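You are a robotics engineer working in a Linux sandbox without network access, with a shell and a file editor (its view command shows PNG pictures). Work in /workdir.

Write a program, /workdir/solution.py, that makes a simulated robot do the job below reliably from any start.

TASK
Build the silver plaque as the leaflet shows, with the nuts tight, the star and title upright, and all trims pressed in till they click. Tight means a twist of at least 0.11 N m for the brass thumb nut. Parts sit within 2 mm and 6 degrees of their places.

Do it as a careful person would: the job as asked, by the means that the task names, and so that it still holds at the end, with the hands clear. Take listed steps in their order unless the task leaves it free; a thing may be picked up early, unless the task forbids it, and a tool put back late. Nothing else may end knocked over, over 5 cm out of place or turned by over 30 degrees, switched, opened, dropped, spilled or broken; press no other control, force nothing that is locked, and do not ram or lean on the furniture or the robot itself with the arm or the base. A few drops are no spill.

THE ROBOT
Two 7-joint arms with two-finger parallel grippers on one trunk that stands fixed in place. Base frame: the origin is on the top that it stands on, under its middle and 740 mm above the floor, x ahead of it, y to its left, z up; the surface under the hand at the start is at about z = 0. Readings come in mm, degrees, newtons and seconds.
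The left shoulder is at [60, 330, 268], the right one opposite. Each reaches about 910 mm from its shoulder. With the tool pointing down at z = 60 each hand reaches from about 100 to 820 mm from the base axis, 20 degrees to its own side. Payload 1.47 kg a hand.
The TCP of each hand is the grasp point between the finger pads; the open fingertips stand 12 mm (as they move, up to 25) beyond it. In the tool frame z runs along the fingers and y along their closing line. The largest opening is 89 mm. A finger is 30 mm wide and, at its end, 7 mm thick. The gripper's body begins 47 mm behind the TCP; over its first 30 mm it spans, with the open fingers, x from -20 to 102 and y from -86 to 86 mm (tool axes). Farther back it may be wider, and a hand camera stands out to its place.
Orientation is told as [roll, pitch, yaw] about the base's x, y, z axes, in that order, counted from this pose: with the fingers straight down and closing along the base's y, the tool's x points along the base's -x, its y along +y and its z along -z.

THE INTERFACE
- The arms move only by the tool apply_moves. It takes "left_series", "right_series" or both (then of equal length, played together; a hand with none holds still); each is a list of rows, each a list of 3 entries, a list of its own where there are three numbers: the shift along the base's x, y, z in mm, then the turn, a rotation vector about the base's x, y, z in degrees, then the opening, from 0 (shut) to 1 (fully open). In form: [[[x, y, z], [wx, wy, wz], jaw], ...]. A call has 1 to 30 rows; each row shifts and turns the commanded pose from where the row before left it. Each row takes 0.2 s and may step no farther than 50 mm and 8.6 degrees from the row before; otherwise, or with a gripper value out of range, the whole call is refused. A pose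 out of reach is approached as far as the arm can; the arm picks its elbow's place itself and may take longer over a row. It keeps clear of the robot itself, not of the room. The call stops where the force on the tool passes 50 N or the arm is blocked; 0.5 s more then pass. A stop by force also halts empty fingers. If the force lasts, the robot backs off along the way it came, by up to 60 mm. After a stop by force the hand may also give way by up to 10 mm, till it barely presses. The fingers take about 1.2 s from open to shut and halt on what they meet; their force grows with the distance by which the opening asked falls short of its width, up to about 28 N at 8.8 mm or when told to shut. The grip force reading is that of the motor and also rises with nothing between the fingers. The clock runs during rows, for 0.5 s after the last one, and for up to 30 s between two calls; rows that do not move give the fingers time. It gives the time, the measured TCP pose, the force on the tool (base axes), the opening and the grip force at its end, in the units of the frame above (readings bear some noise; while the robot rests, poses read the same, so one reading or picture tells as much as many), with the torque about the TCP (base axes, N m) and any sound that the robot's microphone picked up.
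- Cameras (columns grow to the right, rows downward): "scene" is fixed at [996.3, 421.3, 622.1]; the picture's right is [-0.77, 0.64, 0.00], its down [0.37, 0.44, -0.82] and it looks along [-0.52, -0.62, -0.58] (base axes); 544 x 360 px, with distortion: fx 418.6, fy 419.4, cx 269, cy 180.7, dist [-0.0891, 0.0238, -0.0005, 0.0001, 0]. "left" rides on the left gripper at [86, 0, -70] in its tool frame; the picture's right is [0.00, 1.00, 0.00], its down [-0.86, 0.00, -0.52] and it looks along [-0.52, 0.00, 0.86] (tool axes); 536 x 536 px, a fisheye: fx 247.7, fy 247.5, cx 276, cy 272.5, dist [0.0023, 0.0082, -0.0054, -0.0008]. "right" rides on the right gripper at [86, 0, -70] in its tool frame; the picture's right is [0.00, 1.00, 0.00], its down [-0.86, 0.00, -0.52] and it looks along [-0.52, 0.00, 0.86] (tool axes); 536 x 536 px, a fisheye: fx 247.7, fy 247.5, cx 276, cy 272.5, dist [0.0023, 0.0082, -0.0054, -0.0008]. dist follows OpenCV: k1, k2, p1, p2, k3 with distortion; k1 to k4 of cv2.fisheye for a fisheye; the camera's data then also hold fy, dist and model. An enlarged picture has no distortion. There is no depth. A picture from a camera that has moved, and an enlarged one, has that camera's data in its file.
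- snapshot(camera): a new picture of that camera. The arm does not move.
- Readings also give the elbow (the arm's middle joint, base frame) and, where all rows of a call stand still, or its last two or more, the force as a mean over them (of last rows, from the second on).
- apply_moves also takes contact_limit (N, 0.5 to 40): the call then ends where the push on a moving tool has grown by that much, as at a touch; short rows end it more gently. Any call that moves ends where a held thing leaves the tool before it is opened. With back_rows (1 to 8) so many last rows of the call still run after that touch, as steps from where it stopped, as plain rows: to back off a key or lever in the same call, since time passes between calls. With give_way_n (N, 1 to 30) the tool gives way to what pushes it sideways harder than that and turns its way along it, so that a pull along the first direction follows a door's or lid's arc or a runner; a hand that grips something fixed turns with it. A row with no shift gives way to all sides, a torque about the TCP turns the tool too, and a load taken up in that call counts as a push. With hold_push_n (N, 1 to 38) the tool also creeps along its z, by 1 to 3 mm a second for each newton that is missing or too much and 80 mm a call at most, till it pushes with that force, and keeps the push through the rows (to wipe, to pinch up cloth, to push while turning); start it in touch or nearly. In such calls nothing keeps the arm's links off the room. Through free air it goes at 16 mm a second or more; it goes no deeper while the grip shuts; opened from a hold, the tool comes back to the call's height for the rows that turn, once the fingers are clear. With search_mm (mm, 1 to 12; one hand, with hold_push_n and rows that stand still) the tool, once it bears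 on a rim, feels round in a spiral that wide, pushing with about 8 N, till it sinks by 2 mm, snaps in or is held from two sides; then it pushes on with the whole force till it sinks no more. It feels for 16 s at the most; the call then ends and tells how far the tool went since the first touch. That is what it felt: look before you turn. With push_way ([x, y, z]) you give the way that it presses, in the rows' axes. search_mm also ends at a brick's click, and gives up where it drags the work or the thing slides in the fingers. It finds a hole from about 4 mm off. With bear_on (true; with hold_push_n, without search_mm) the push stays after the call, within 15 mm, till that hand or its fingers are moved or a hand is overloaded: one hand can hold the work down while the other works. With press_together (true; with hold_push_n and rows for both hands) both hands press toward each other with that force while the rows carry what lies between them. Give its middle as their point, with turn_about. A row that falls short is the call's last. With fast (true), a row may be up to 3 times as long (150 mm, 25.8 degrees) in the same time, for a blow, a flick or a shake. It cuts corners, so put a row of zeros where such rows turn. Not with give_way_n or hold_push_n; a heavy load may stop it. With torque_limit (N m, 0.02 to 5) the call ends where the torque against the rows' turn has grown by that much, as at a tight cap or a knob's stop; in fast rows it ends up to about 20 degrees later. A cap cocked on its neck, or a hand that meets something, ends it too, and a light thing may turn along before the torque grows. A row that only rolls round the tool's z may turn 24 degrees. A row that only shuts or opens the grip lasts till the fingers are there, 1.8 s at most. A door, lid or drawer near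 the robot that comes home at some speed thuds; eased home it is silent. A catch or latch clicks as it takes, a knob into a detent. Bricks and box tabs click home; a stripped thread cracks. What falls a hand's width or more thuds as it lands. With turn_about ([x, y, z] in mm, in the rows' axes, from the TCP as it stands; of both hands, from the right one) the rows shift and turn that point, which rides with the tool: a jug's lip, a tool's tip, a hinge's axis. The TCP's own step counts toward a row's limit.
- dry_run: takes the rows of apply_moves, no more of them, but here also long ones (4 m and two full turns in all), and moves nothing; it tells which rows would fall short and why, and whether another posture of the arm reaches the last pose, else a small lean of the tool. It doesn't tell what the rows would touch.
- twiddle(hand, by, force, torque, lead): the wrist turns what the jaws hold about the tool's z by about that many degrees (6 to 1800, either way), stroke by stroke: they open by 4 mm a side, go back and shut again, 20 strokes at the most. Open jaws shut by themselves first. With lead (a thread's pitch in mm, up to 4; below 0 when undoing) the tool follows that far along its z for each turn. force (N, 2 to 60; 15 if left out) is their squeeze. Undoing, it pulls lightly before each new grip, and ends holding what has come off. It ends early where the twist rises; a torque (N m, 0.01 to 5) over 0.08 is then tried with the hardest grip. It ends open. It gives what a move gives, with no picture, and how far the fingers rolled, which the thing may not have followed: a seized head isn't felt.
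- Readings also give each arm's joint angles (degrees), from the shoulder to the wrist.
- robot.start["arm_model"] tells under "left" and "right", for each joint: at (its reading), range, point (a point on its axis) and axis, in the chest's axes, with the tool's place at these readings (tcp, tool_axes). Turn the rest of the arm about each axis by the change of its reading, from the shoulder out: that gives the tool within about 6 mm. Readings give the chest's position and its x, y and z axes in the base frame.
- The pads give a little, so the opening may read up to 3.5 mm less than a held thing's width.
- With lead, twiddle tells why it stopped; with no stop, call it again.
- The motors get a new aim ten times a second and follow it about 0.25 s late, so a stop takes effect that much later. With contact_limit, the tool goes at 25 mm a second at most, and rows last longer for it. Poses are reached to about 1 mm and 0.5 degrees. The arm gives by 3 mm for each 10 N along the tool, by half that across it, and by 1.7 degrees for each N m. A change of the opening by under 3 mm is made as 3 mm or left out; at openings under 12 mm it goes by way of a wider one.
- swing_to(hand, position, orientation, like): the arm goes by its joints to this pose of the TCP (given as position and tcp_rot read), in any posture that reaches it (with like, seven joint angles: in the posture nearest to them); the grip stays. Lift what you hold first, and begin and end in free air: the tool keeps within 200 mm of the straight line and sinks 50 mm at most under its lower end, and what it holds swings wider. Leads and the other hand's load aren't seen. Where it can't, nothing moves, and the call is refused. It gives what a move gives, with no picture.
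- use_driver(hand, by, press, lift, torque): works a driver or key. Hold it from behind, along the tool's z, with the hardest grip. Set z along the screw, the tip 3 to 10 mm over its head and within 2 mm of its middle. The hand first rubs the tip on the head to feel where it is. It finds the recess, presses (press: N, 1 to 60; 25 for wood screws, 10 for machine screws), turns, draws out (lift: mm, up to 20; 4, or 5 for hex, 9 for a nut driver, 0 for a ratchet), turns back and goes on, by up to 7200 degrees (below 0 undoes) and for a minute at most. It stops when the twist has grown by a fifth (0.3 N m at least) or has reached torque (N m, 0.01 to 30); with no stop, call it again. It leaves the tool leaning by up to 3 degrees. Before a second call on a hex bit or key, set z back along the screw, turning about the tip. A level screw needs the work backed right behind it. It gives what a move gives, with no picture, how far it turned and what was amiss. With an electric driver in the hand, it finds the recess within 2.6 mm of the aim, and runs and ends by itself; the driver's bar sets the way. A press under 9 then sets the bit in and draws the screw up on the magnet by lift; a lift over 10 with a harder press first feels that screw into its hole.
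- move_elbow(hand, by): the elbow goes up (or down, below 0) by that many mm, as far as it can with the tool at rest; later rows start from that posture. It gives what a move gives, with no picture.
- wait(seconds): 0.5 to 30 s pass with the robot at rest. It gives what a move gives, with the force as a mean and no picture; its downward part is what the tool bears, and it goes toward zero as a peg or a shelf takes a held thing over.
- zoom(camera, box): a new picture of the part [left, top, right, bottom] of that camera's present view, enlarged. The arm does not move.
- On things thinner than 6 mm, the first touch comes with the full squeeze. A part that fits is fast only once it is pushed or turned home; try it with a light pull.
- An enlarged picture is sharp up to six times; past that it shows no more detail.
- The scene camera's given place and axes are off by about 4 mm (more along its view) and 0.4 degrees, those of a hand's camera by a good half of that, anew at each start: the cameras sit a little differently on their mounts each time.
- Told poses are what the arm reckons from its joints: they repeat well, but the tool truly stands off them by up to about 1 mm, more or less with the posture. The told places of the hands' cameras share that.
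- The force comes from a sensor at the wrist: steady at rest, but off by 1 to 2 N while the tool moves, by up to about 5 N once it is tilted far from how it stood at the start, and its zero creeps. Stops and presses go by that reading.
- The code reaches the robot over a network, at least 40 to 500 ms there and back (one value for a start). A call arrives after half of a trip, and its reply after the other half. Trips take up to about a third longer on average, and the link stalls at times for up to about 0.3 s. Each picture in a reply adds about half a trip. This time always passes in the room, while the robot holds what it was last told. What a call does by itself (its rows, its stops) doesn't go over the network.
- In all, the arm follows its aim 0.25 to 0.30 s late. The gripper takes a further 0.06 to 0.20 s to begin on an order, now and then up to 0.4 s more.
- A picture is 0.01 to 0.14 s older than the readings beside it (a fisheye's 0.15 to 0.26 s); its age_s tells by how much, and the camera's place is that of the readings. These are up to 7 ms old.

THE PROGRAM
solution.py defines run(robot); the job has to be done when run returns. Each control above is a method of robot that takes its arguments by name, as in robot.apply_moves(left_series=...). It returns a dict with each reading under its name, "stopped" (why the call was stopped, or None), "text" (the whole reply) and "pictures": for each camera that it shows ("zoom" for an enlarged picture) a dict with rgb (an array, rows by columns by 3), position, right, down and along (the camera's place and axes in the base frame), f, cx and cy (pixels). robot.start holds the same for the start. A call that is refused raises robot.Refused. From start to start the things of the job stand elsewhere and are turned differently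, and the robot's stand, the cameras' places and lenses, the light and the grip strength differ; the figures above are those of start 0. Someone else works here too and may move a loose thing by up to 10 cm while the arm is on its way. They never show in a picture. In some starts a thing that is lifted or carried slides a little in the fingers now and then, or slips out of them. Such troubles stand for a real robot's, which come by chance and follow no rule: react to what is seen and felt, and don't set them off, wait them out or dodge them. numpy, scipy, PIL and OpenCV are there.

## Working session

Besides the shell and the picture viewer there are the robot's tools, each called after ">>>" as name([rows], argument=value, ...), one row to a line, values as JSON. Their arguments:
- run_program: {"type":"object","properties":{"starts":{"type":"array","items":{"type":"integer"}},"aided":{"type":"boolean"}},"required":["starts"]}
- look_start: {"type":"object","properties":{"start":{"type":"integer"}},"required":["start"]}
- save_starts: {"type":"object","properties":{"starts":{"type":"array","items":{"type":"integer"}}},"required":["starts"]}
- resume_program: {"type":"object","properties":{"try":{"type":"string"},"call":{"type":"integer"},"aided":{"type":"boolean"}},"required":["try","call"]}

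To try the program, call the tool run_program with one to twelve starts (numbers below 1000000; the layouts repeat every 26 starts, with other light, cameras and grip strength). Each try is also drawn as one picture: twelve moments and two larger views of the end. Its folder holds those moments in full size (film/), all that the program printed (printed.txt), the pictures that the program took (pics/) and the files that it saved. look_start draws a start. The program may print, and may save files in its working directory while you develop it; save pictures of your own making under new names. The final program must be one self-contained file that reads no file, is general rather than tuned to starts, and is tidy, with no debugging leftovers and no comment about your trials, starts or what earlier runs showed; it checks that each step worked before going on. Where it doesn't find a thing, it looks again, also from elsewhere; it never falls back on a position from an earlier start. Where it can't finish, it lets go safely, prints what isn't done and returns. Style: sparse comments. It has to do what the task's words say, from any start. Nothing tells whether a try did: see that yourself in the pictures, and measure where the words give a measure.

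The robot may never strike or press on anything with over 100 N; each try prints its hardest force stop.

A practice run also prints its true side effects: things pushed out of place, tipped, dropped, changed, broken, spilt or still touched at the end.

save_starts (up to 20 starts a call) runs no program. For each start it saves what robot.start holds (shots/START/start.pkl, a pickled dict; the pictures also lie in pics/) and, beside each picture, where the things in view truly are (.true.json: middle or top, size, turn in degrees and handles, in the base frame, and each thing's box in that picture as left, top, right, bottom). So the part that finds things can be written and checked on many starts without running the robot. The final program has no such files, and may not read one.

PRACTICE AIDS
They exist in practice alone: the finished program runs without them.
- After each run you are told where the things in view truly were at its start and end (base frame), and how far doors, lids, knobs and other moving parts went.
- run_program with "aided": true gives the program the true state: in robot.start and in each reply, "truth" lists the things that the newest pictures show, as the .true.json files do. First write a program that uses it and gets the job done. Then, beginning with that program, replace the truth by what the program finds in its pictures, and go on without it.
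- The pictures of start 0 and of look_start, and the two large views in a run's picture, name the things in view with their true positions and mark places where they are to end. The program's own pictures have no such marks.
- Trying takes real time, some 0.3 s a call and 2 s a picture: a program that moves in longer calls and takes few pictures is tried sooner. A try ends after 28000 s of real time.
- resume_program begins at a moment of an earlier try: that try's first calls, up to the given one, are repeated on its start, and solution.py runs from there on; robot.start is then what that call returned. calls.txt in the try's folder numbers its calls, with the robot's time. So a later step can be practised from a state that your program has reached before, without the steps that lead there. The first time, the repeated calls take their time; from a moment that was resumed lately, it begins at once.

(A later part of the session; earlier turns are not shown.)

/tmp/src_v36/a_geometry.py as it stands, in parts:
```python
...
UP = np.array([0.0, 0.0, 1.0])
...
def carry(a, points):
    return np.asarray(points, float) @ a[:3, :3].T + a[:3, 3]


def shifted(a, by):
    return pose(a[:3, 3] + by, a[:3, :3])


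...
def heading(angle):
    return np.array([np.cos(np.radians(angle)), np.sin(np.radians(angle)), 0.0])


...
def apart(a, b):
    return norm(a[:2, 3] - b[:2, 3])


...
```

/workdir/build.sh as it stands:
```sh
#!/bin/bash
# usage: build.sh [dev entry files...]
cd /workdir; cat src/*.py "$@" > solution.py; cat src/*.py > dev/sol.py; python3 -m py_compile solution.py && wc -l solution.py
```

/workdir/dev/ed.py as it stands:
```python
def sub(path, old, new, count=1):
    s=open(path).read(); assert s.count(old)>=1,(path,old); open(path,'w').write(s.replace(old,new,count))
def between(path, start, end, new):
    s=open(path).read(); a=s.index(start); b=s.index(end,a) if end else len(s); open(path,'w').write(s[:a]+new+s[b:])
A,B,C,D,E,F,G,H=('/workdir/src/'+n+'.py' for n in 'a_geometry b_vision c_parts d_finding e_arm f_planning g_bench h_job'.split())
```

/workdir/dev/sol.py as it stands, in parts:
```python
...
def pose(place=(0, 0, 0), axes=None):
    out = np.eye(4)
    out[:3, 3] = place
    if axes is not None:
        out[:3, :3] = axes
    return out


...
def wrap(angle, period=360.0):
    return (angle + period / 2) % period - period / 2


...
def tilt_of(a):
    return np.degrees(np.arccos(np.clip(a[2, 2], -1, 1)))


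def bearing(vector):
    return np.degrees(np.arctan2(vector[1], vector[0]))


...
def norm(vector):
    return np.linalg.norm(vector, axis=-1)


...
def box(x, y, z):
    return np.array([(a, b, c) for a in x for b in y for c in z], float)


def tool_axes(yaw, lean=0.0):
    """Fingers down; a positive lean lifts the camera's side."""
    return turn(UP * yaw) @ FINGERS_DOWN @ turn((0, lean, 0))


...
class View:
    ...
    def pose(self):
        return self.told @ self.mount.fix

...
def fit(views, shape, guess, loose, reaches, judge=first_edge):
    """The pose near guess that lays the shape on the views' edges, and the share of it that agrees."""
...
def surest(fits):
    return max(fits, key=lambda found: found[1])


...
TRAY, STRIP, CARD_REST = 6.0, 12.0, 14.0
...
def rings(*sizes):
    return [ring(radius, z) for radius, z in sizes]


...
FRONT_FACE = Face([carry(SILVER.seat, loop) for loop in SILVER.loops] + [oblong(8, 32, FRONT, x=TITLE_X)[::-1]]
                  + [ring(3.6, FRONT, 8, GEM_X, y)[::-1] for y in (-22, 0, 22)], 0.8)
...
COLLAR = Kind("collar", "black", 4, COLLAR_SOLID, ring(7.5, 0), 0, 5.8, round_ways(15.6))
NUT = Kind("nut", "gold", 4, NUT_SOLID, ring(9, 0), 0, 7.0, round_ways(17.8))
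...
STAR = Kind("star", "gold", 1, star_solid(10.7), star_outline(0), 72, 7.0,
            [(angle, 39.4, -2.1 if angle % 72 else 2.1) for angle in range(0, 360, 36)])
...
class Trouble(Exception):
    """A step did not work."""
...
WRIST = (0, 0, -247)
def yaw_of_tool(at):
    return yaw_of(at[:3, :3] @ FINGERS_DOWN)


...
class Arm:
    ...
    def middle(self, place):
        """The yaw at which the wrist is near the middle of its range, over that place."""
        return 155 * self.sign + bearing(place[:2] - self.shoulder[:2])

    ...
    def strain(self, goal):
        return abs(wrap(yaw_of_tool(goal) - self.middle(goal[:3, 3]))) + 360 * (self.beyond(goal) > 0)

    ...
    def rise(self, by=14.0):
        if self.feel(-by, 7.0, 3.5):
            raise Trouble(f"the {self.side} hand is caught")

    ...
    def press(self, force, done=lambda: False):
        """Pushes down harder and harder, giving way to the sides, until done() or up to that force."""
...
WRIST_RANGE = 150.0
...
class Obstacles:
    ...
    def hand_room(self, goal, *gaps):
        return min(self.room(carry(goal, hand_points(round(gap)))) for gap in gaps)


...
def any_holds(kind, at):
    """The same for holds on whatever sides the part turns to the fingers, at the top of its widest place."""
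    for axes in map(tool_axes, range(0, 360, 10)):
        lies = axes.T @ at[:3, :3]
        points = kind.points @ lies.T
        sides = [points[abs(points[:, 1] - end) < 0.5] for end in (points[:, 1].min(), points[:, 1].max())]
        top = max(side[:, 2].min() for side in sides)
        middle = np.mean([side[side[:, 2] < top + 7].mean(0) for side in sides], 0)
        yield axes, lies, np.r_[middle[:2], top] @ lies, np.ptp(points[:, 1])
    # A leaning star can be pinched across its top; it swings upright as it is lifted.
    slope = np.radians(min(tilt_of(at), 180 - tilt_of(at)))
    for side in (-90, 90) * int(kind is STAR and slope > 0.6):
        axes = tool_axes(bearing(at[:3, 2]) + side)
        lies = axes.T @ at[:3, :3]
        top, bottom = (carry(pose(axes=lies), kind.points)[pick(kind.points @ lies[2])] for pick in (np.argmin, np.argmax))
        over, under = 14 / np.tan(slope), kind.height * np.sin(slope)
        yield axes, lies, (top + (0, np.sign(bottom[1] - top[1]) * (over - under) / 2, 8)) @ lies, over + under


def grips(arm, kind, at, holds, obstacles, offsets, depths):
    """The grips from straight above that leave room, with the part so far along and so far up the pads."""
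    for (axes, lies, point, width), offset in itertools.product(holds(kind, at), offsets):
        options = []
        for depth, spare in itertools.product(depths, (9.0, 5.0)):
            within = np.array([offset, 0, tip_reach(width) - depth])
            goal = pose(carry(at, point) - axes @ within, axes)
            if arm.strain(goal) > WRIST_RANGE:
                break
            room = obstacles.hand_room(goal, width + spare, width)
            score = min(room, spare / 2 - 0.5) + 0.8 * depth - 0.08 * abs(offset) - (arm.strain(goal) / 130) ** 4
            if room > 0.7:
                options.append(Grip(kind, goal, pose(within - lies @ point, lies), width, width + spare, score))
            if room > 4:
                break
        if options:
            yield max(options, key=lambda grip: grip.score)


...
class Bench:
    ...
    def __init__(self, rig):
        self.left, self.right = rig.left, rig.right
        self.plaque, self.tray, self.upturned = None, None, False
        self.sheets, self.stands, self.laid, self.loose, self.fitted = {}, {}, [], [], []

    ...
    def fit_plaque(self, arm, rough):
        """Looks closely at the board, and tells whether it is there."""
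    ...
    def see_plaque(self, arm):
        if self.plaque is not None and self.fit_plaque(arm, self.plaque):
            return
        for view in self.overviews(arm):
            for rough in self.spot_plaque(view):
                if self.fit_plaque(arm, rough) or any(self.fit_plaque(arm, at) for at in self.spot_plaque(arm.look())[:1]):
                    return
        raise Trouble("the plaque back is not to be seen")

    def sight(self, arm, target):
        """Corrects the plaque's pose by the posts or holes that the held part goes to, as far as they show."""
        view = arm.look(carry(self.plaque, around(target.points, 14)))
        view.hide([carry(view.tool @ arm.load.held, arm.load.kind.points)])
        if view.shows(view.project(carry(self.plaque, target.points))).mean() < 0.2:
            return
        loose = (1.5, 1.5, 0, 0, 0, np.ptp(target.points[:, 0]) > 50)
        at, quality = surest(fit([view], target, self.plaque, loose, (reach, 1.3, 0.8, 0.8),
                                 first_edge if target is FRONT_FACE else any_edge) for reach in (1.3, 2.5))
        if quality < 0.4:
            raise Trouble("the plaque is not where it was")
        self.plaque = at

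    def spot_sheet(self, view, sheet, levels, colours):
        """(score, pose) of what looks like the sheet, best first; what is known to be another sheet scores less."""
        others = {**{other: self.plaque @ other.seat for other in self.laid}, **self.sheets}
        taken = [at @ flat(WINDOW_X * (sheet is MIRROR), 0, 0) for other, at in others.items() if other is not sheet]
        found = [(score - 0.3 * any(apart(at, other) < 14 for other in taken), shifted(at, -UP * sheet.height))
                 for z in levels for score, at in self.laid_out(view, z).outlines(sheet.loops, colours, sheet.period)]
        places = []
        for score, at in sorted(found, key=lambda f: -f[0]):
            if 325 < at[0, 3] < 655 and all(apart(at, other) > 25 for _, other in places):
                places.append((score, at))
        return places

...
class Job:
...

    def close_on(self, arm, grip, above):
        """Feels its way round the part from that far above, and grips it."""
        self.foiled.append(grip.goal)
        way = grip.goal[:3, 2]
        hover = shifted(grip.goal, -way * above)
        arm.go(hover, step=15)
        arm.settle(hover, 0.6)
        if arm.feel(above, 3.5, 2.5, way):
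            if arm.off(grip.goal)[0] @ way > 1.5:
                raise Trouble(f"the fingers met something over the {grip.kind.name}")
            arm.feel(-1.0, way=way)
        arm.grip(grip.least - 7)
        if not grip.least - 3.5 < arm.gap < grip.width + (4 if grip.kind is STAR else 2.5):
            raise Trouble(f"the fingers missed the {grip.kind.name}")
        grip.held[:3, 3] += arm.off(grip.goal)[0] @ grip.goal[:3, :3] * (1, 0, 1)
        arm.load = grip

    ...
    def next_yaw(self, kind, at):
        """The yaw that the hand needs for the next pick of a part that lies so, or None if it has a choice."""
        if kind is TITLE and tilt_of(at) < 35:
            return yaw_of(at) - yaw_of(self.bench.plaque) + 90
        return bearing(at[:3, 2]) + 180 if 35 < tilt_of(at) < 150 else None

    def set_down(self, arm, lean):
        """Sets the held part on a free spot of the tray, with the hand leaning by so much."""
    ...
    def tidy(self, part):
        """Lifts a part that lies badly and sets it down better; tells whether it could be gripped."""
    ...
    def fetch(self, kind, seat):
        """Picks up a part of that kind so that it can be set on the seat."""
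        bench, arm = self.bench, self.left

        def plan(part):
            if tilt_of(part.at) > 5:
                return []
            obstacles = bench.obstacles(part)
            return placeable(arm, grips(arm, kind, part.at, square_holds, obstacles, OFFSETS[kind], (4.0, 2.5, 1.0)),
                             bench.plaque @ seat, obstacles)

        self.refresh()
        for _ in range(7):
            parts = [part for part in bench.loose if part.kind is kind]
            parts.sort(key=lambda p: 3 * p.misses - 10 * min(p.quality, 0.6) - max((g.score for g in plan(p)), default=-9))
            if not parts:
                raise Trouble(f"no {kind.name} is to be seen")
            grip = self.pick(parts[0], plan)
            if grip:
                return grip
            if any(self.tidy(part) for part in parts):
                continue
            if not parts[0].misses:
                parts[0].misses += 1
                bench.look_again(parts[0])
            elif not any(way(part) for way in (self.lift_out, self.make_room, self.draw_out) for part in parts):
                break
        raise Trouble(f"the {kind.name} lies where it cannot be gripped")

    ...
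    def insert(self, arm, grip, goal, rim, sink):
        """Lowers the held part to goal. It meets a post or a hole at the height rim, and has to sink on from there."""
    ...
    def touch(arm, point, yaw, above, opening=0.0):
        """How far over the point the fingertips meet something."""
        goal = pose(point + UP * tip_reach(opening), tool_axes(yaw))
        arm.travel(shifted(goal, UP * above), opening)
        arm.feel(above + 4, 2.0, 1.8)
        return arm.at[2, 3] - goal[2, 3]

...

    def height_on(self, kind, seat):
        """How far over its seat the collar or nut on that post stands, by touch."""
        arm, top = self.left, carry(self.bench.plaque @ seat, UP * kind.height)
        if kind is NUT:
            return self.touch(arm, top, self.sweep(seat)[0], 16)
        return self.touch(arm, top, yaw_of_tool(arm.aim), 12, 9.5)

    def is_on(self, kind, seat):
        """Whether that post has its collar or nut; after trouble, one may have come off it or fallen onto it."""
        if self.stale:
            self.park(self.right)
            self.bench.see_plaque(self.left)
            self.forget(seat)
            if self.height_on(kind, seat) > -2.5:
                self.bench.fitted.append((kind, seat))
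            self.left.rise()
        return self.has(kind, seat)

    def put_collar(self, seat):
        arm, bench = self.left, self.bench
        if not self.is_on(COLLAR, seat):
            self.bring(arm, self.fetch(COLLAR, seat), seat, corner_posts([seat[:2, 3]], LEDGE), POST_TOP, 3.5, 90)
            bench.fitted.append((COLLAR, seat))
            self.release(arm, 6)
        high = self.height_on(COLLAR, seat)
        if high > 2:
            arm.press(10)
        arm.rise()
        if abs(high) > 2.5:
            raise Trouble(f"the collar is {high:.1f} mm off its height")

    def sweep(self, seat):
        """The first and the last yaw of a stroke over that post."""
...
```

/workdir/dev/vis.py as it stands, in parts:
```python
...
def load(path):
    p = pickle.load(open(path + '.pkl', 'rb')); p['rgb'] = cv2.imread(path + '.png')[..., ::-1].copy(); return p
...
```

```bash
cd /workdir && python3 - <<'EOF'
import sys; sys.path.insert(0,'dev')
from ed import *
between(G,"        loose = (1.5, 1.5, 0, 0, 0, np.ptp","    def spot_sheet(",'''        loose = (1.5, 1.5, 0, 0, 0, np.ptp(target.points[:, 0]) > 50)

        def tried(shift, reach):
            return fit([view], target, shifted(self.plaque, shift), loose, (reach, 1.3, 0.8, 0.8),
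                       first_edge if target is FRONT_FACE else any_edge)

        tries = [tried(0 * UP, reach) for reach in (1.3, 2.5)]
        if surest(tries)[1] < 0.78:
            tries += [tried(2.5 * heading(way), 1.8) for way in range(0, 360, 45)]
        at, quality = max(tries, key=lambda found: found[1] - 0.02 * apart(found[0], self.plaque))
        if quality < 0.45:
            self.astray = True
            raise Trouble("the plaque is not where it was")
        self.plaque = at

''')
sub(G,'''        if self.plaque is not None and self.fit_plaque(arm, self.plaque):
            return
''','''        astray, self.astray = self.astray or self.plaque is None, False
        if not astray and self.fit_plaque(arm, self.plaque):
            return
''')
sub(G,"self.plaque, self.tray, self.upturned = None, None, False","self.plaque, self.tray, self.astray, self.upturned = None, None, False, False")
between(H,"    def height_on(","    def is_on(",'''    def height_on(self, kind, seat):
        """How far over its seat the collar or nut on that post stands, by touch; a collar is pushed down."""
        arm, top = self.left, carry(self.bench.plaque @ seat, UP * kind.height)
        if kind is NUT:
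            return self.touch(arm, top, self.sweep(seat)[0], 16)
        level = self.touch(arm, top, yaw_of_tool(arm.aim), 12, 12.0)
        level = arm.at[2, 3] - level
        arm.press(10, lambda: arm.at[2, 3] < level + 2)
        return arm.at[2, 3] - level

''')
EOF
grep -n "def tip_reach" -A4 src/a_geometry.py; grep -n "height_on" -A3 runs/036_start7[345]/log.txt | grep "feel<touch<height_on" | head -12 | cut -c1-200
```

```text
85:def tip_reach(gap):
86-    return np.interp(gap, (0, 12, 18, 30, 45, 65, 89), (24.3, 24.9, 25.0, 24.6, 23.3, 19.9, 12.0))
87-
88-
89-CAMERA = pose((86, 0, -70), turn((0, -31.25, 0)) @ turn((0, 0, 90)))
runs/036_start73/log.txt:451:#330 512s l feel<touch<height_on 9 [414.5, 27.2, 73.7] [-0.1, -0.1, 89.9] F [0.1, 0.4, -0.7] Tz 0.01 gap 9.2 0.2 q [81, 17, -40, 128, 17, 40, -62] 
runs/036_start73/log.txt:494:#363 565s l feel<touch<height_on 9 [414.9, 26.7, 78.8] [0.0, 0.0, 92.3] F [0.4, 0.1, -0.1] Tz 0.01 gap 9.6 0.0 q [55, 13, -15, 128, 5, 39, -51] ['stopped in row 9 (left ha
runs/036_start73/log.txt:522:#382 599s l feel<touch<height_on 9 [415.3, 97.2, 78.8] [-0.2, 0.1, 89.2] F [0.4, 0.3, 0.1] Tz 0.01 gap 9.2 0.6 q [46, 6, -12, 138, 2, 36, -59] ['stopped in row 9 (left han
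runs/036_start73/log.txt:553:#404 636s l feel<touch<height_on 9 [529.0, 96.3, 78.8] [-0.3, -0.2, 92.5] F [0.4, 0.1, 0.1] Tz 0.02 gap 8.4 0.1 q [39, 22, -14, 115, 7, 43, -66] ['stopped in row 8 (left h
runs/036_start73/log.txt:583:#425 672s l feel<touch<height_on 9 [529.1, 25.6, 78.7] [0.1, 0.3, 89.2] F [0.6, 0.0, 0.3] Tz 0.01 gap 8.4 0.1 q [45, 28, -14, 106, 9, 47, -64] ['stopped in row 9 (left han
runs/036_start73/log.txt:617:#450 722s l feel<touch<height_on 12 [414.5, 27.0, 99.5] [0.0, 0.0, -105.7] F [0.6, 0.1, 0.1] Tz 0.01 gap 0.0 22.0 q [60, 11, -20, 128, 5, 42, 111] ['stopped in row 8 (left
runs/036_start73/log.txt:663:#488 835s l feel<touch<height_on 12 [415.1, 97.0, 89.3] [-0.1, 0.1, -98.1] F [0.3, -0.1, -0.3] Tz 0.02 gap 0.0 22.6 q [34, 4, -1, 137, 0, 39, 115] 
runs/036_start73/log.txt:717:#531 912s l feel<touch<height_on 12 [415.5, 96.9, 99.5] [0.4, -0.1, -98.6] F [0.2, 0.1, 0.2] Tz 0.02 gap 0.0 21.5 q [21, 3, 12, 137, -1, 40, 116] ['stopped in row 9 (left 
runs/036_start73/log.txt:780:#583 1046s l feel<touch<height_on 12 [529.7, 95.9, 99.5] [-0.1, 0.3, -91.6] F [-0.3, 0.1, 0.1] Tz 0.02 gap 0.0 22.2 q [55, 23, -31, 114, 15, 48, 104] ['stopped in row 8 (l
runs/036_start73/log.txt:837:#629 1168s l feel<touch<height_on 12 [527.4, 26.9, 99.7] [0.1, 0.0, -97.7] F [0.1, -0.3, -0.2] Tz 0.03 gap 0.0 21.1 q [53, 27, -22, 106, 12, 50, 107] ['stopped in row 8 (l
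runs/036_start74/log.txt:512:#388 631s l feel<touch<height_on 9 [361.3, -61.9, 74.3] [0.3, -0.1, 90.2] F [0.5, -0.2, -0.5] Tz -0.02 gap 9.9 0.0 q [78, 19, -26, 122, 13, 42, -47] 
runs/036_start74/log.txt:549:#416 675s l feel<touch<height_on 9 [360.4, -62.1, 78.7] [0.1, 0.0, 92.1] F [0.2, 0.1, 0.1] Tz -0.01 gap 8.3 0.0 q [94, 23, -43, 121, 23, 44, -52] ['stopped in row 9 (left 
```

```bash
cd /workdir && python3 - <<'EOF'
import sys; sys.path.insert(0,'dev')
from ed import *
between(H,"        level = self.touch(arm, top, yaw_of_tool","    def is_on(",'''        high = self.touch(arm, top, yaw_of_tool(arm.aim), 12, 12.0)
        level = arm.at[2, 3] - high
        if high > 2:
            arm.press(10, lambda: arm.at[2, 3] < level - 3)
        return arm.at[2, 3] - level

''')
sub(H,'''        high = self.height_on(COLLAR, seat)
        if high > 2:
            arm.press(10)
        arm.rise()''','''        high = self.height_on(COLLAR, seat)
        arm.rise()''')
EOF
sed -n '1386,1440p' runs/039_start118/log.txt | grep -v "^#\|fit " | cut -c1-150; grep -n "TROUBLE\|====" runs/039_start118/log.txt | tail -14 | cut -c1-150;  grep -n "TAKE" runs/039_start118/log.txt | tail -3
```

```text
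   FREE lift_out title [418.31  56.64  44.25] tilt 99 yaw 178.3 in plaque [ -2.75 -10.72  44.25]
   pic 318_look_from
   pic 319_look_from
   pic 320_look_from
   LOCATE title [417.71  57.77  43.03] tilt 100 yaw 7.9 q 0.52 from [414.38  56.24  43.66]
   pic 321_look_from
   pic 322_look_from
   LOCATE title [418.    56.84  43.43] tilt 99 yaw 1.8 q 0.54 from [414.38  56.24  43.66]
   TAKE title [412.94  55.44  70.22] yaw 40 held [-4.77 -2.18 26.79] open 53.110424114346365 score -16.4
   pic 323_look_from
   pic 324_look_from
   pic 325_look_from
   LOCATE title [521.14 293.88  22.28] tilt 114 yaw 169.6 q 0.57 from [523.4  285.48  24.38]
   pic 326_look_from
   pic 327_look_from
   LOCATE title [522.02 296.05  18.63] tilt 97 yaw 4.7 q 0.56 from [523.4  285.48  24.38]
   FREED True cpu 15
   pic 328_confirm
   TAKE title [533.57 295.46  36.82] yaw 177 held [-11.56   0.    18.19] open 56.6 score -6.2
976:==== step 19 star after call 738 real 2097
1058:==== step 20 red gem after call 806 real 2304
1083:==== step 21 red gem after call 817 real 2332
1156:!!!! TROUBLE the fingers met something over the red gem ['cycle', 'fetch', '<genexpr>', 'tidy', 'pick', '_take2', 'take', 'close_on']
1322:==== step 22 title after call 1010 real 2788
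1339:==== step 23 title after call 1021 real 2810
1458:!!!! TROUBLE there is no free spot for the title ['cycle', 'fetch', '<genexpr>', 'tidy', 'set_down']
1492:!!!! TROUBLE there is no free spot for the title ['cycle', 'fetch', '<genexpr>', 'tidy', 'set_down']
1528:!!!! TROUBLE there is no free spot for the title ['cycle', 'fetch', '<genexpr>', 'tidy', 'set_down']
1561:!!!! TROUBLE there is no free spot for the title ['cycle', 'fetch', '<genexpr>', 'tidy', 'set_down']
1597:!!!! TROUBLE there is no free spot for the title ['cycle', 'fetch', '<genexpr>', 'tidy', 'set_down']
1632:!!!! TROUBLE there is no free spot for the title ['cycle', 'fetch', '<genexpr>', 'tidy', 'set_down']
1663:!!!! TROUBLE there is no free spot for the title ['cycle', 'fetch', '<genexpr>', 'tidy', 'set_down']
1672:==== end after call 1302 real 3316
1592:   TAKE title [576.12 157.75  35.76] yaw 126 held [-9.3  -0.   23.38] open 56.6 score 6.5
1627:   TAKE title [577.1  158.22  35.75] yaw 126 held [-9.31 -0.   23.37] open 56.6 score 6.6
1657:   TAKE title [575.81 159.82  34.37] yaw 126 held [-9.28 -0.   23.39] open 56.6 score 6.6
```

```bash
cd /workdir && python3 - <<'EOF'
import sys; sys.path.insert(0,'dev')
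from ed import *
between(H,"    def set_down(","        grip.goal = max(options, key=lambda option: option[0])[1]",'''    def set_down(self, arm, lean):
        """Sets the held part on a free spot of the tray, with the hand leaning by so much."""
        grip, kind, bench = arm.load, arm.load.kind, self.bench
        obstacles, options = bench.obstacles(), []
        spots = carry(bench.tray, box(np.arange(-65, 130, 15), np.arange(-85, 86, 17), [TRAY]))
        margin = min(norm(kind.points[:, :2]).max(), 20)
        spots = [(obstacles.room(spot + np.vstack(rings((margin, 5.5), (margin / 2, 5.5)))), spot) for spot in spots]
        for yaw in arm.sign * (np.arange(70, 126, 18) if lean > 35 else np.arange(45, 270, 20)):
            axes = tool_axes(yaw, lean)
            lies = pose(axes=axes) @ grip.held
            under = (*carry(lies, kind.middle)[:2], carry(lies, kind.points)[:, 2].min())
            for space, spot in spots:
                goal, then = pose(spot - under, axes), self.next_yaw(kind, lies)
                if space > 5 and arm.strain(goal) < WRIST_RANGE:
                    room = obstacles.hand_room(goal, grip.width + 8)
                    effort = (apart(goal, arm.aim) + abs(wrap(yaw - yaw_of_tool(arm.aim))) / 2
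                              + 5 * max(norm(carry(goal, WRIST)[:2] - (380, 280 * arm.sign)) - 150, 0))
                    awkward = then is not None and abs(wrap(then - self.left.middle(spot))) > 100
                    if room > 2:
                        options.append((min(room, 5) + space / 4 - effort / 100 - 10 * (space < 10) - 20 * awkward, goal))
        if not options:
            raise Trouble(f"there is no free spot for the {kind.name}")
''')
EOF
for r in 112 115 116 119; do echo == $r; grep -n "DROP\|TROUBLE\|TAKE star\|FREE\|grip<close_on\|LOCATE star" runs/039_start$r/log.txt | awk '/DROP star/{f=1} f' | sed 's/ F \[.*gap/ gap/; s/ q \[.*//; s/\[.cycle.*//; s/ from \[.*//; s/  */ /g' | cut -c1-125 | head -34; done
```

```text
== 112
715: DROP star at [429.5 -24.6 106.2] in plaque [ 7.66 -8.84 106.2 ]
742: LOCATE star [426.47 -24.52 44.18] tilt 33 yaw 178.3 q 0.88
746: TAKE star [429.71 -21.9 71.47] yaw -165 held [-3.8 2.1 27.16] open 48.4 score 5.2
749:#524 935s l grip<close_on<take 1 [429.9, -22.1, 71.5] [0.0, -0.1, -165.1] gap 40.4 21.7
762: LOCATE star [383.92 202.26 5.86] tilt 0 yaw 23.5 q 0.92
766: TAKE star [385.85 203.1 32.79] yaw 114 held [-0. 2.1 26.79] open 48.4 score 12.4
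769:#541 970s l grip<close_on<take 1 [385.4, 203.1, 33.0] [0.1, 0.1, 113.4] gap 39.6 21.9
786: LOCATE star [383.98 201.05 5.86] tilt 0 yaw 15.0 q 0.92
791: TAKE star [382.66 199.42 32.79] yaw 141 held [ 0. -2.1 26.79] open 48.4 score 12.4
794:#562 1008s l grip<close_on<take 1 [383.3, 199.2, 33.0] [0.0, -0.2, 141.2] gap 39.6 21.0
803: DROP star at [425.3 -28. 108.2] in plaque [ 10.79 -5.12 108.2 ]
829: LOCATE star [423.38 -28. 38.31] tilt 45 yaw 40.7 q 0.66
836: LOCATE star [423.61 -28.34 42.01] tilt 53 yaw 39.5 q 0.79
841: LOCATE star [423.46 -28.41 42.8 ] tilt 55 yaw 39.2 q 0.83
848: LOCATE star [423.57 -28.33 40.59] tilt 49 yaw 40.4 q 0.72
853: LOCATE star [423.67 -28.09 42.37] tilt 55 yaw 39.3 q 0.88
855: TAKE star [429.27 -25.22 70.18] yaw 53 held [ 5.67 2.1 28.19] open 48.4 score 1.6
859:#614 1114s l grip<close_on<take 1 [428.9, -26.5, 70.1] [0.1, 0.0, 52.7] gap 33.1 0.3
860:!!!! TROUBLE the fingers missed the star 
885: LOCATE star [423.98 -28.02 42.57] tilt 54 yaw 43.5 q 0.88
889: TAKE star [423.33 -34.21 70.33] yaw 55 held [-5.44 2.11 28.34] open 48.4 score 1.1
893:#641 1160s l grip<close_on<take 1 [423.0, -34.6, 70.5] [0.2, 0.1, 55.2] gap 32.4 0.2
894:!!!! TROUBLE the fingers missed the star 
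921: LOCATE star [424.66 -28.62 42.67] tilt 54 yaw 44.5 q 0.88
926: TAKE star [436.34 -16.48 70.43] yaw 56 held [16.58 2.11 28.31] open 48.4 score 1.5
931:#672 1211s l grip<close_on<take 1 [436.8, -16.5, 70.7] [-0.3, 0.3, 56.4] gap 32.4 0.0
932:!!!! TROUBLE the fingers missed the star 
957: LOCATE star [424.37 -28.72 42.5 ] tilt 54 yaw 44.3 q 0.85
961: TAKE star [422.16 -26.32 70.11] yaw 34 held [-0.47 -2.12 28.37] open 48.4 score -0.1
965:#699 1258s l grip<close_on<take 1 [422.3, -26.5, 70.3] [-0.1, 0.0, 34.2] gap 32.4 0.2
966:!!!! TROUBLE the fingers missed the star 
991: LOCATE star [423.56 -27.71 42.44] tilt 54 yaw 43.8 q 0.89
995: TAKE star [432.53 -19.81 70.2 ] yaw 56 held [11.58 2.11 28.3 ] open 48.4 score 0.9
998:#725 1305s l grip<close_on<take 1 [432.4, -20.0, 70.3] [-0.1, -0.2, 55.6] gap 32.4 0.0
== 115
643: DROP star at [424. 59.6 109. ] in plaque [ 15.42 12.03 109. ]
673: LOCATE star [425.11 64.56 42.09] tilt 55 yaw -47.1 q 0.85
677: TAKE star [429.15 59.97 70.17] yaw 151 held [-5.76 -2.1 28.07] open 48.4 score 2.5
680:#498 920s l grip<close_on<take 1 [429.1, 59.7, 70.8] [-0.1, 0.0, 151.1] gap 32.8 0.8
681:!!!! TROUBLE the fingers missed the star 
715: LOCATE star [423.68 64.07 42.57] tilt 57 yaw -37.8 q 0.84
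719: TAKE star [437.78 54.52 70.15] yaw 155 held [-16.81 -2.1 27.99] open 48.4 score 0.6
724:#534 975s l grip<close_on<take 1 [437.9, 54.3, 70.5] [0.0, 0.0, 154.8] gap 33.1 0.9
725:!!!! TROUBLE the fingers missed the star 
759: LOCATE star [423.66 64.13 42.76] tilt 57 yaw -38.1 q 0.83
763: TAKE star [422.39 61.75 70.28] yaw 155 held [ 0.14 -2.1 27.92] open 48.4 score 1.7
766:#568 1026s l grip<close_on<take 1 [423.0, 62.5, 70.6] [-0.2, -0.1, 154.9] gap 33.1 1.6
767:!!!! TROUBLE the fingers missed the star 
801: LOCATE star [423.47 64.15 42.9 ] tilt 58 yaw -36.5 q 0.83
805: TAKE star [422.01 70.2 70. ] yaw 136 held [ 5.24 2.13 28.05] open 48.4 score 0.8
808:#602 1082s l grip<close_on<take 1 [422.0, 70.1, 70.1] [0.1, 0.2, 136.0] gap 32.8 0.1
809:!!!! TROUBLE the fingers missed the star 
842: LOCATE star [423.6 64.18 43. ] tilt 58 yaw -36.8 q 0.83
846: TAKE star [433.22 56.71 70.46] yaw 155 held [-11.86 -2.1 27.91] open 48.4 score 2.2
849:#635 1134s l grip<close_on<take 1 [433.2, 57.1, 70.6] [-0.1, -0.2, 155.5] gap 33.1 0.7
850:!!!! TROUBLE the fingers missed the star 
884: LOCATE star [423.39 64.23 43.08] tilt 58 yaw -36.2 q 0.86
888: TAKE star [417.62 63.79 70.47] yaw 156 held [ 5.09 -2.1 27.83] open 48.4 score 0.1
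891:#669 1188s l grip<close_on<take 1 [417.8, 63.8, 71.0] [0.0, -0.1, 156.1] gap 32.5 1.2
892:!!!! TROUBLE the fingers missed the star 
925: LOCATE star [423.37 63.52 43.25] tilt 58 yaw -35.6 q 0.85
929: TAKE star [425.49 66.13 70.27] yaw 137 held [ 0.21 2.13 28. ] open 48.4 score 0.5
933:#703 1242s l grip<close_on<take 1 [425.3, 65.7, 69.9] [0.0, 0.1, 137.4] gap 32.5 0.1
934:!!!! TROUBLE the fingers missed the star 
968: LOCATE star [424. 64.91 43.29] tilt 59 yaw -31.5 q 0.84
975:#736 1297s l grip<close_on<take 1 [394.8, 348.3, 36.7] [0.0, 0.1, 164.7] gap 13.9 28.6
984: DROP red gem at [427. 62.6 100.9] in plaque [ 12.17 8.48 100.9 ]
1017: LOCATE star [425.97 65.39 42.12] tilt 55 yaw -37.2 q 0.84
1042: FREE lift_out red gem [408.24 70.42 32.08] tilt 93 yaw 104.8 in plaque [31.01 0.54 32.08]
== 116
656: DROP star at [388.5 63.4 98.9] in plaque [15.75 8.03 98.9 ]
682: LOCATE star [389.71 65.79 42.07] tilt 55 yaw 164.4 q 0.78
686: TAKE star [393.19 60.73 70.1 ] yaw 146 held [-5.74 -2.1 28.09] open 48.4 score 2.0
689:#510 1037s l grip<close_on<take 1 [392.9, 60.8, 70.5] [0.0, -0.2, 145.8] gap 32.0 0.3
690:!!!! TROUBLE the fingers missed the star 
715: LOCATE star [389.94 65.71 43.16] tilt 56 yaw -40.9 q 0.85
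719: TAKE star [402.99 54.83 70.68] yaw 150 held [-16.73 -2.11 28.1 ] open 48.4 score 1.6
722:#536 1084s l grip<close_on<take 1 [402.5, 55.6, 70.8] [-0.3, -0.1, 150.3] gap 32.0 0.0
723:!!!! TROUBLE the fingers missed the star 
748: LOCATE star [389.99 65.83 43.23] tilt 56 yaw -40.6 q 0.87
752: TAKE star [383.91 65.85 70.78] yaw 150 held [ 5.3 -2.11 28.14] open 48.4 score 1.5
756:#563 1130s l grip<close_on<take 1 [384.3, 65.9, 70.5] [0.0, 0.1, 150.5] gap 32.4 0.7
757:!!!! TROUBLE the fingers missed the star 
782: LOCATE star [389.56 65.39 42.89] tilt 56 yaw -40.1 q 0.86
786: TAKE star [391.75 67.63 70.35] yaw 130 held [ 0.31 2.11 28.16] open 48.4 score 1.4
792:#592 1179s l grip<close_on<take 1 [392.0, 67.7, 70.5] [0.1, -0.1, 129.8] gap 32.4 0.3
793:!!!! TROUBLE the fingers missed the star 
818: LOCATE star [391.31 67.15 42.9 ] tilt 55 yaw -41.4 q 0.86
822: TAKE star [400.88 59.83 70.46] yaw 128 held [-11.66 2.11 28.2 ] open 48.4 score 1.8
825:#618 1224s l grip<close_on<take 1 [400.6, 59.0, 70.8] [-0.2, 0.1, 128.0] gap 32.4 0.1
826:!!!! TROUBLE the fingers missed the star 
851: LOCATE star [391.72 67.34 43.24] tilt 55 yaw -41.7 q 0.85
855: TAKE star [390.88 73.44 70.81] yaw 128 held [ 5.35 2.11 28.21] open 48.4 score 1.4
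858:#644 1270s l grip<close_on<take 1 [391.5, 73.4, 71.2] [-0.1, 0.0, 127.2] gap 32.4 0.1
859:!!!! TROUBLE the fingers missed the star 
884: LOCATE star [392.54 68.42 42.88] tilt 55 yaw -45.2 q 0.85
888: TAKE star [398.39 65.65 70.36] yaw 125 held [-5.63 2.12 28.24] open 48.4 score 1.8
892:#671 1317s l grip<close_on<take 1 [398.4, 64.9, 70.3] [0.4, 0.2, 125.1] gap 32.8 0.2
893:!!!! TROUBLE the fingers missed the star 
919: LOCATE star [393.03 68.74 42.86] tilt 56 yaw -45.8 q 0.83
926:#697 1364s l grip<close_on<take 1 [556.0, 252.0, 36.5] [0.1, 0.2, 150.0] gap 14.0 17.1
935: DROP red gem at [404.6 68.1 118.3] in plaque [ 0.22 2.41 118.3 ]
958: LOCATE star [392.13 67.34 42.6 ] tilt 54 yaw -45.2 q 0.78
978: FREE lift_out red gem [402.94 52.09 47.19] tilt 141 yaw -41.3 in plaque [ 1.19 19.08 47.19]
== 119
623: DROP star at [393.6 -22.5 109.6] in plaque [ 25.19 -10.06 109.6 ]
653: LOCATE star [394.57 -24.43 47.26] tilt 37 yaw 176.5 q 0.89
657: TAKE star [389.72 -25.38 72.43] yaw 160 held [ 4.23 -2.1 25.36] open 48.4 score 6.5
660:#478 837s l grip<close_on<take 1 [390.2, -25.3, 72.5] [0.1, -0.1, 159.9] gap 39.3 27.1
673: LOCATE star [382.38 160.95 5.75] tilt 0 yaw 2.4 q 0.93
677: TAKE star [380.73 159.65 32.79] yaw 128 held [-0. -2.1 26.79] open 48.4 score 12.4
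681:#496 874s l grip<close_on<take 1 [380.4, 159.2, 33.2] [0.1, -0.3, 128.7] gap 39.6 27.4
694: LOCATE star [381.23 159.75 6.05] tilt 0 yaw -0.9 q 0.92
699: TAKE star [379.51 158.54 32.79] yaw 125 held [ 0. -2.1 26.79] open 48.4 score 12.4
703:#514 910s l grip<close_on<take 1 [379.3, 158.3, 33.2] [0.0, 0.1, 125.2] gap 39.6 27.6
712: DROP star at [401.7 -43.7 117.9] in plaque [ 16.9 11.19 117.9 ]
735: LOCATE star [404.56 -38.26 41.7 ] tilt 48 yaw 175.8 q 0.66
739: TAKE star [408.88 -41.54 70.69] yaw 160 held [-5.17 -2.1 28.81] open 48.4 score 3.1
743:#544 956s l grip<close_on<take 1 [409.4, -41.9, 70.6] [0.2, 0.0, 160.2] gap 34.3 0.0
744:!!!! TROUBLE the fingers missed the star 
770: LOCATE star [403.83 -38.54 43.63] tilt 58 yaw -30.8 q 0.87
774: TAKE star [401.92 -32.94 69.65] yaw 138 held [ 5.14 2.11 26.61] open 48.4 score 2.1
777:#571 998s l grip<close_on<take 1 [402.2, -33.3, 70.1] [0.0, -0.2, 138.5] gap 32.0 0.7
778:!!!! TROUBLE the fingers missed the star 
804: LOCATE star [404.49 -37.34 43.41] tilt 58 yaw -33.7 q 0.85
808: TAKE star [418.78 -46.76 70.72] yaw 157 held [-16.85 -2.11 27.93] open 48.4 score 1.5
812:#599 1039s l grip<close_on<take 1 [419.0, -47.3, 71.1] [0.1, -0.1, 156.7] gap 32.0 0.0
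813:!!!! TROUBLE the fingers missed the star 
840: LOCATE star [404.51 -37.28 43.61] tilt 58 yaw -33.8 q 0.86
844: TAKE star [403.18 -39.96 70.89] yaw 156 held [ 0.15 -2.11 27.92] open 48.4 score 1.9
847:#627 1079s l grip<close_on<take 1 [404.0, -39.5, 71.1] [-0.1, 0.1, 156.5] gap 32.0 0.1
848:!!!! TROUBLE the fingers missed the star 
880: LOCATE star [404.55 -37.33 43.43] tilt 58 yaw -33.8 q 0.86
884: TAKE star [410.92 -39.08 70.64] yaw 137 held [-5.84 2.11 27.94] open 48.4 score 2.2
887:#659 1128s l grip<close_on<take 1 [410.9, -40.0, 71.0] [0.0, 0.0, 136.8] gap 32.3 0.7
888:!!!! TROUBLE the fingers missed the star 
913: LOCATE star [404.72 -36.89 43.7 ] tilt 58 yaw -35.0 q 0.86
917: TAKE star [414.41 -44.34 71.02] yaw 156 held [-11.88 -2.11 27.87] open 48.4 score 2.1
920:#685 1168s l grip<close_on<take 1 [414.2, -44.9, 70.4] [0.0, -0.1, 156.1] gap 32.3 0.1
```

```bash
cd /workdir && python3 - <<'EOF'
import sys; sys.path.insert(0,'dev')
from ed import *
sub(H,'''    def close_on(self, arm, grip, above):''','''    def failures(self, part):
        return sum(norm(goal[:2, 3] - part.at[:2, 3]) < 22 for goal in self.foiled)

    def close_on(self, arm, grip, above):''')
sub(H,"            if any(self.tidy(part) for part in parts):\n","            if any(self.tidy(part) for part in parts if self.failures(part) < 2):\n")
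between(F,"    # A leaning star can be pinched","def grips(",'''    # A leaning star can be pinched across its top; it swings upright as it is lifted.
    slope = np.radians(min(tilt_of(at), 180 - tilt_of(at)))
    for side in (-90, 90) * int(kind is STAR and slope > 0.6):
        axes = tool_axes(bearing(at[:3, 2]) + side)
        lies = axes.T @ at[:3, :3]
        top, *_, bottom = sorted(kind.points @ lies.T, key=lambda point: point[2])
        over, under = 14 / np.tan(slope), kind.height * np.sin(slope)
        yield axes, lies, (top + (0, np.sign(bottom[1] - top[1]) * (over - under) / 2, 8)) @ lies, over + under


''')
EOF
cat dev/plan.sh dev/resume.py; for r in 112 115 116 119; do grep "====" runs/039_start$r/log.txt | sed -n '15,22p' | tr '\n' ';' | sed 's/==== //g'; echo; done
```

```text
#!/bin/bash
# usage: plan.sh run first last [run first last ...]  -> writes dev/resume.py, prints the call numbers
python3 - "$@" <<'P'
import sys,pickle
a=sys.argv[1:]; plan=[]
for run,first,last in zip(a[::3],a[1::3],a[2::3]):
    st=f'/workdir/runs/{run}/state{int(first):02d}.pkl'; n=pickle.load(open(st,'rb'))['calls']
    t=float(open(f'/workdir/runs/{run}/calls.txt').read().split('\n')[n-1].split()[1]); plan.append((t,int(first),int(last),st)); print(run,'call',n,'t',t)
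open('/workdir/dev/resume.py','w').write(f'''
def run(robot):
    t,first,last,state=min({plan},key=lambda p:abs(p[0]-robot.start['time_s']))
    run_steps(robot,first,last,state)
''')
P
def run(robot):
    run_steps(robot,8,9,'/workdir/runs/022_start17/state06.pkl')
step 14 star after call 485 real 1212;step 15 star after call 500 real 1234;step 16 star after call 557 real 1343;step 17 star after call 571 real 1366;step 18 red gem after call 784 real 2062;step 19 red gem after call 816 real 2137;step 20 title after call 1210 real 3063;step 21 title after call 1283 real 3210;
step 14 star after call 456 real 1053;step 15 star after call 469 real 1080;step 16 red gem after call 706 real 1506;step 17 red gem after call 745 real 1580;step 18 title after call 1124 real 2402;step 19 title after call 1176 real 2497;step 20 title after call 1408 real 3003;step 21 title after call 1425 real 3032;
step 14 star after call 473 real 1207;step 15 star after call 487 real 1232;step 16 red gem after call 674 real 1929;step 17 red gem after call 703 real 1991;step 18 title after call 1029 real 2828;step 19 title after call 1072 real 2917;end after call 1490 real 3777;
step 14 star after call 438 real 1243;step 15 star after call 449 real 1276;step 16 star after call 508 real 1406;step 17 star after call 520 real 1437;step 18 red gem after call 715 real 1773;step 19 red gem after call 752 real 1847;step 20 title after call 1043 real 2358;step 21 title after call 1101 real 2465;
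```

```bash
cd /workdir && dev/plan.sh 039_start112 17 17 039_start115 15 15 039_start116 15 15 039_start119 17 17 && sed -i 's/    run_steps(robot,first,last,state)/    job=run_steps(robot,first,last,state); print("star",job.persist("star",job.put_trim,*TRIMS[4]))/' dev/resume.py && ./build.sh dev/trace.py dev/resume.py
```

```text
039_start112 call 571 t 1021.1
039_start115 call 469 t 873.4
039_start116 call 487 t 995.1
039_start119 call 520 t 918.8
2292 solution.py
```

>>> resume_program(try="039_start115", call=469)

```text
start 115: the program ran to its end; ended at 1202 s after 189 calls; force stops 0; side effects: none; picture: runs/041_start115/film.png
truly, at the start (base frame, mm): plaque back middle [440.0, 70.0, 31.0], turned 90.0 degrees; brown window card middle [393.0, -201.0, 17.0], turned 89.0 degrees; black window card middle [549.0, -318.0, 17.0], turned 89.0 degrees; blue window card middle [395.0, -87.0, 17.0], turned 89.0 degrees; red window card middle [551.0, -204.0, 17.0], turned 89.0 degrees; silver window card middle [391.0, -315.0, 17.0], turned 89.0 degrees; mirror tile middle [553.0, -90.0, 16.0], turned 89.0 degrees; black collar middle [552.0, 153.0, 4.0], turned -170.0 degrees; black collar middle [570.0, 257.0, 10.0], turned 90.0 degrees; black collar middle [601.0, 371.0, 10.0], turned -132.0 degrees; black collar middle [559.0, 310.0, 10.0], turned 107.0 degrees; brass thumb nut middle [372.0, 201.0, 14.0], turned -104.0 degrees; brass thumb nut middle [515.0, 257.0, 14.0], turned 90.0 degrees; brass thumb nut middle [621.0, 203.0, 9.0], turned 96.0 degrees; brass thumb nut middle [461.0, 404.0, 8.0], turned -37.0 degrees; blue gem stud middle [491.0, 159.0, 8.0], turned -156.0 degrees
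truly, at the end (base frame, mm): plaque back middle [438.0, 72.0, 31.0], turned 89.0 degrees; brown window card middle [438.0, 72.0, 23.0], turned 89.0 degrees; black window card middle [439.0, 72.0, 28.0], turned 89.0 degrees; blue window card middle [439.0, 72.0, 33.0], turned 89.0 degrees; red window card middle [438.0, 72.0, 38.0], turned 90.0 degrees; silver window card middle [438.0, 71.0, 43.0], turned 89.0 degrees; mirror tile middle [419.0, 73.0, 22.0], turned 89.0 degrees; black collar middle [495.0, 37.0, 50.0], turned -170.0 degrees; black collar middle [382.0, 107.0, 50.0], turned 20.0 degrees; black collar middle [496.0, 106.0, 50.0], turned 157.0 degrees; black collar middle [381.0, 37.0, 50.0], turned 47.0 degrees; brass thumb nut middle [372.0, 201.0, 14.0], turned -104.0 degrees; brass thumb nut middle [515.0, 257.0, 14.0], turned 90.0 degrees; brass thumb nut middle [489.0, 203.0, 14.0], turned -32.0 degrees; brass thumb nut middle [461.0, 404.0, 8.0], turned -37.0 degrees; blue gem stud middle [491.0, 159.0, 8.0], turned -156.0 degrees
left: [] calls 472 real 893
star: the fingers missed the star
star: the fingers missed the star
star True
```

```bash
cd /workdir && grep "DROP\|TROUBLE\|TAKE star\|FREE\|grip<close_on\|LOCATE star\|heard" runs/041_start115/log.txt | sed 's/ F \[.*gap/ gap/; s/ q \[.*//; s/\[.cycle.*//; s/ from \[.*//; s/  */ /g' | cut -c1-125 | head -34
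```

```text
 LOCATE star [424.98 64.53 41.59] tilt 52 yaw -46.6 q 0.76
 TAKE star [428.91 60.11 69.97] yaw 152 held [-5.55 -2.1 28.35] open 48.4 score 1.4
#501 922s l grip<close_on<take 1 [429.1, 59.6, 71.0] [0.1, -0.1, 151.6] gap 32.8 0.1
!!!! TROUBLE the fingers missed the star ['put_trim', 'fetch', '<genexpr>', 'tidy', 'pick', '_take2', 'take', 'close_on']
 LOCATE star [424.07 64.02 42.94] tilt 56 yaw -37.5 q 0.86
 TAKE star [438.33 54.79 70.62] yaw 156 held [-16.78 -2.1 28.03] open 48.4 score 2.1
#535 974s l grip<close_on<take 1 [438.0, 54.1, 71.3] [0.0, 0.2, 156.0] gap 32.8 0.0
!!!! TROUBLE the fingers missed the star ['put_trim', 'fetch', '<genexpr>', 'tidy', 'pick', '_take2', 'take', 'close_on']
 LOCATE star [423.81 64.02 42.83] tilt 57 yaw -37.1 q 0.84
 LOCATE star [423.77 64.14 42.75] tilt 57 yaw -37.0 q 0.85
 LOCATE star [423.79 64.13 42.78] tilt 57 yaw -37.0 q 0.85
 FREE lift_out star [423.79 64.13 42.78] tilt 57 yaw -37.0 in plaque [15.8 7.57 42.78]
 LOCATE star [423.93 64.11 42.63] tilt 57 yaw -36.9 q 0.85
 LOCATE star [423.91 64.04 42.68] tilt 57 yaw -37.0 q 0.84
 TAKE star [417.54 55.69 76.56] yaw 61 held [-10.4 -1.43 33.89] open 27.11500290881409 score -1.6
#588 1079s l grip<close_on<take 1 [419.0, 55.1, 79.9] [-0.5, 0.2, 60.3] gap 13.3 23.0
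 LOCATE star [383.6 281.21 24.06] tilt 90 yaw 154.8 q 0.74
 FREED True cpu 22
 TAKE star [389.07 276.39 44.43] yaw 155 held [-7. -2.1 19.74] open 48.4 score 7.0
#610 1120s l grip<close_on<take 1 [389.2, 276.4, 44.8] [0.0, -0.1, 154.9] gap 41.5 24.2
 LOCATE star [380.6 273.54 5.86] tilt 0 yaw 33.5 q 0.91
 TAKE star [382.35 274.7 32.79] yaw 124 held [ 0. 2.1 26.79] open 48.4 score 12.4
#635 1168s l grip<close_on<take 1 [382.7, 274.8, 32.9] [0.1, 0.1, 123.6] gap 39.7 27.3
#654 1197s l press<put_trim 3 [419.0, 73.1, 79.4] [0.1, 0.1, 179.3] gap 0.0 22.3
```

>>> resume_program(try="039_start116", call=487)

```text
start 116: the program ran to its end; ended at 1329 s after 170 calls; force stops 0; side effects: none; picture: runs/042_start116/film.png
truly, at the start (base frame, mm): plaque back middle [404.0, 71.0, 31.0], turned 88.0 degrees; brown window card middle [391.0, -205.0, 17.0], turned 90.0 degrees; black window card middle [549.0, -319.0, 17.0], turned 90.0 degrees; blue window card middle [391.0, -91.0, 17.0], turned 90.0 degrees; red window card middle [549.0, -205.0, 17.0], turned 90.0 degrees; silver window card middle [391.0, -319.0, 17.0], turned 90.0 degrees; mirror tile middle [549.0, -91.0, 16.0], turned 90.0 degrees; black collar middle [414.0, 222.0, 10.0], turned -118.0 degrees; black collar middle [493.0, 245.0, 10.0], turned -98.0 degrees; black collar middle [369.0, 344.0, 10.0], turned 20.0 degrees; black collar middle [585.0, 174.0, 8.0], turned 56.0 degrees; brass thumb nut middle [527.0, 169.0, 8.0], turned -62.0 degrees; brass thumb nut middle [477.0, 204.0, 14.0], turned 67.0 degrees; brass thumb nut middle [551.0, 391.0, 14.0], turned 108.0 degrees; brass thumb nut middle [480.0, 300.0, 14.0], turned 64.0 degrees; blue gem stud middle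 [461.0, 166.0, 8.0], turned -102.0 degrees
truly, at the end (base frame, mm): plaque back middle [402.0, 72.0, 31.0], turned 87.0 degrees; brown window card middle [403.0, 72.0, 23.0], turned 87.0 degrees; black window card middle [402.0, 72.0, 28.0], turned 87.0 degrees; blue window card middle [402.0, 72.0, 33.0], turned 88.0 degrees; red window card middle [403.0, 72.0, 38.0], turned 87.0 degrees; silver window card middle [402.0, 72.0, 43.0], turned 87.0 degrees; mirror tile middle [383.0, 73.0, 22.0], turned 88.0 degrees; black collar middle [461.0, 104.0, 50.0], turned 158.0 degrees; black collar middle [344.0, 39.0, 50.0], turned -159.0 degrees; black collar middle [347.0, 109.0, 50.0], turned -55.0 degrees; black collar middle [458.0, 34.0, 50.0], turned 15.0 degrees; brass thumb nut middle [527.0, 169.0, 8.0], turned -62.0 degrees; brass thumb nut middle [477.0, 204.0, 14.0], turned 67.0 degrees; brass thumb nut middle [551.0, 391.0, 14.0], turned 108.0 degrees; brass thumb nut middle [480.0, 300.0, 14.0], turned 64.0 degrees; blue gem stud middle [461.0, 166.0, 8.0], turned -102.0 degrees
left: [] calls 490 real 962
star: the fingers missed the star
star: the fingers missed the star
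star True
```

>>> resume_program(try="039_start119", call=520)

```text
start 119: the program ran to its end; ended at 1211 s after 171 calls; force stops 0; side effects: none; picture: runs/043_start119/film.png
truly, at the start (base frame, mm): plaque back middle [418.0, -36.0, 31.0], turned 90.0 degrees; brown window card middle [391.0, -305.0, 17.0], turned 90.0 degrees; black window card middle [549.0, -419.0, 17.0], turned 90.0 degrees; blue window card middle [391.0, -191.0, 17.0], turned 90.0 degrees; red window card middle [549.0, -305.0, 17.0], turned 90.0 degrees; silver window card middle [391.0, -419.0, 17.0], turned 90.0 degrees; mirror tile middle [549.0, -191.0, 16.0], turned 90.0 degrees; black collar middle [574.0, 140.0, 10.0], turned 147.0 degrees; black collar middle [397.0, 133.0, 10.0], turned -9.0 degrees; black collar middle [536.0, 292.0, 10.0], turned 109.0 degrees; black collar middle [619.0, 110.0, 4.0], turned -25.0 degrees; brass thumb nut middle [578.0, 64.0, 8.0], turned 113.0 degrees; brass thumb nut middle [467.0, 109.0, 14.0], turned 64.0 degrees; brass thumb nut middle [511.0, 220.0, 14.0], turned 90.0 degrees; brass thumb nut middle [497.0, 317.0, 9.0], turned 175.0 degrees; blue gem stud middle [507.0, 58.0, 8.0], turned -38.0 degrees
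truly, at the end (base frame, mm): plaque back middle [416.0, -33.0, 31.0], turned 89.0 degrees; brown window card middle [416.0, -33.0, 23.0], turned 89.0 degrees; black window card middle [416.0, -33.0, 28.0], turned 89.0 degrees; blue window card middle [416.0, -33.0, 33.0], turned 89.0 degrees; red window card middle [416.0, -33.0, 38.0], turned 89.0 degrees; silver window card middle [416.0, -33.0, 43.0], turned 89.0 degrees; mirror tile middle [396.0, -32.0, 22.0], turned 180.0 degrees; black collar middle [359.0, -67.0, 50.0], turned 105.0 degrees; black collar middle [473.0, 1.0, 50.0], turned -41.0 degrees; black collar middle [359.0, 2.0, 50.0], turned 50.0 degrees; black collar middle [472.0, -68.0, 50.0], turned -113.0 degrees; brass thumb nut middle [578.0, 64.0, 8.0], turned 113.0 degrees; brass thumb nut middle [467.0, 109.0, 14.0], turned 64.0 degrees; brass thumb nut middle [511.0, 220.0, 14.0], turned 90.0 degrees; brass thumb nut middle [561.0, 231.0, 14.0], turned 9.0 degrees; blue gem stud middle [507.0, 58.0, 8.0], turned -38.0 degrees
left: [] calls 523 real 1179
star: the fingers missed the star
star: the fingers missed the star
star True
```

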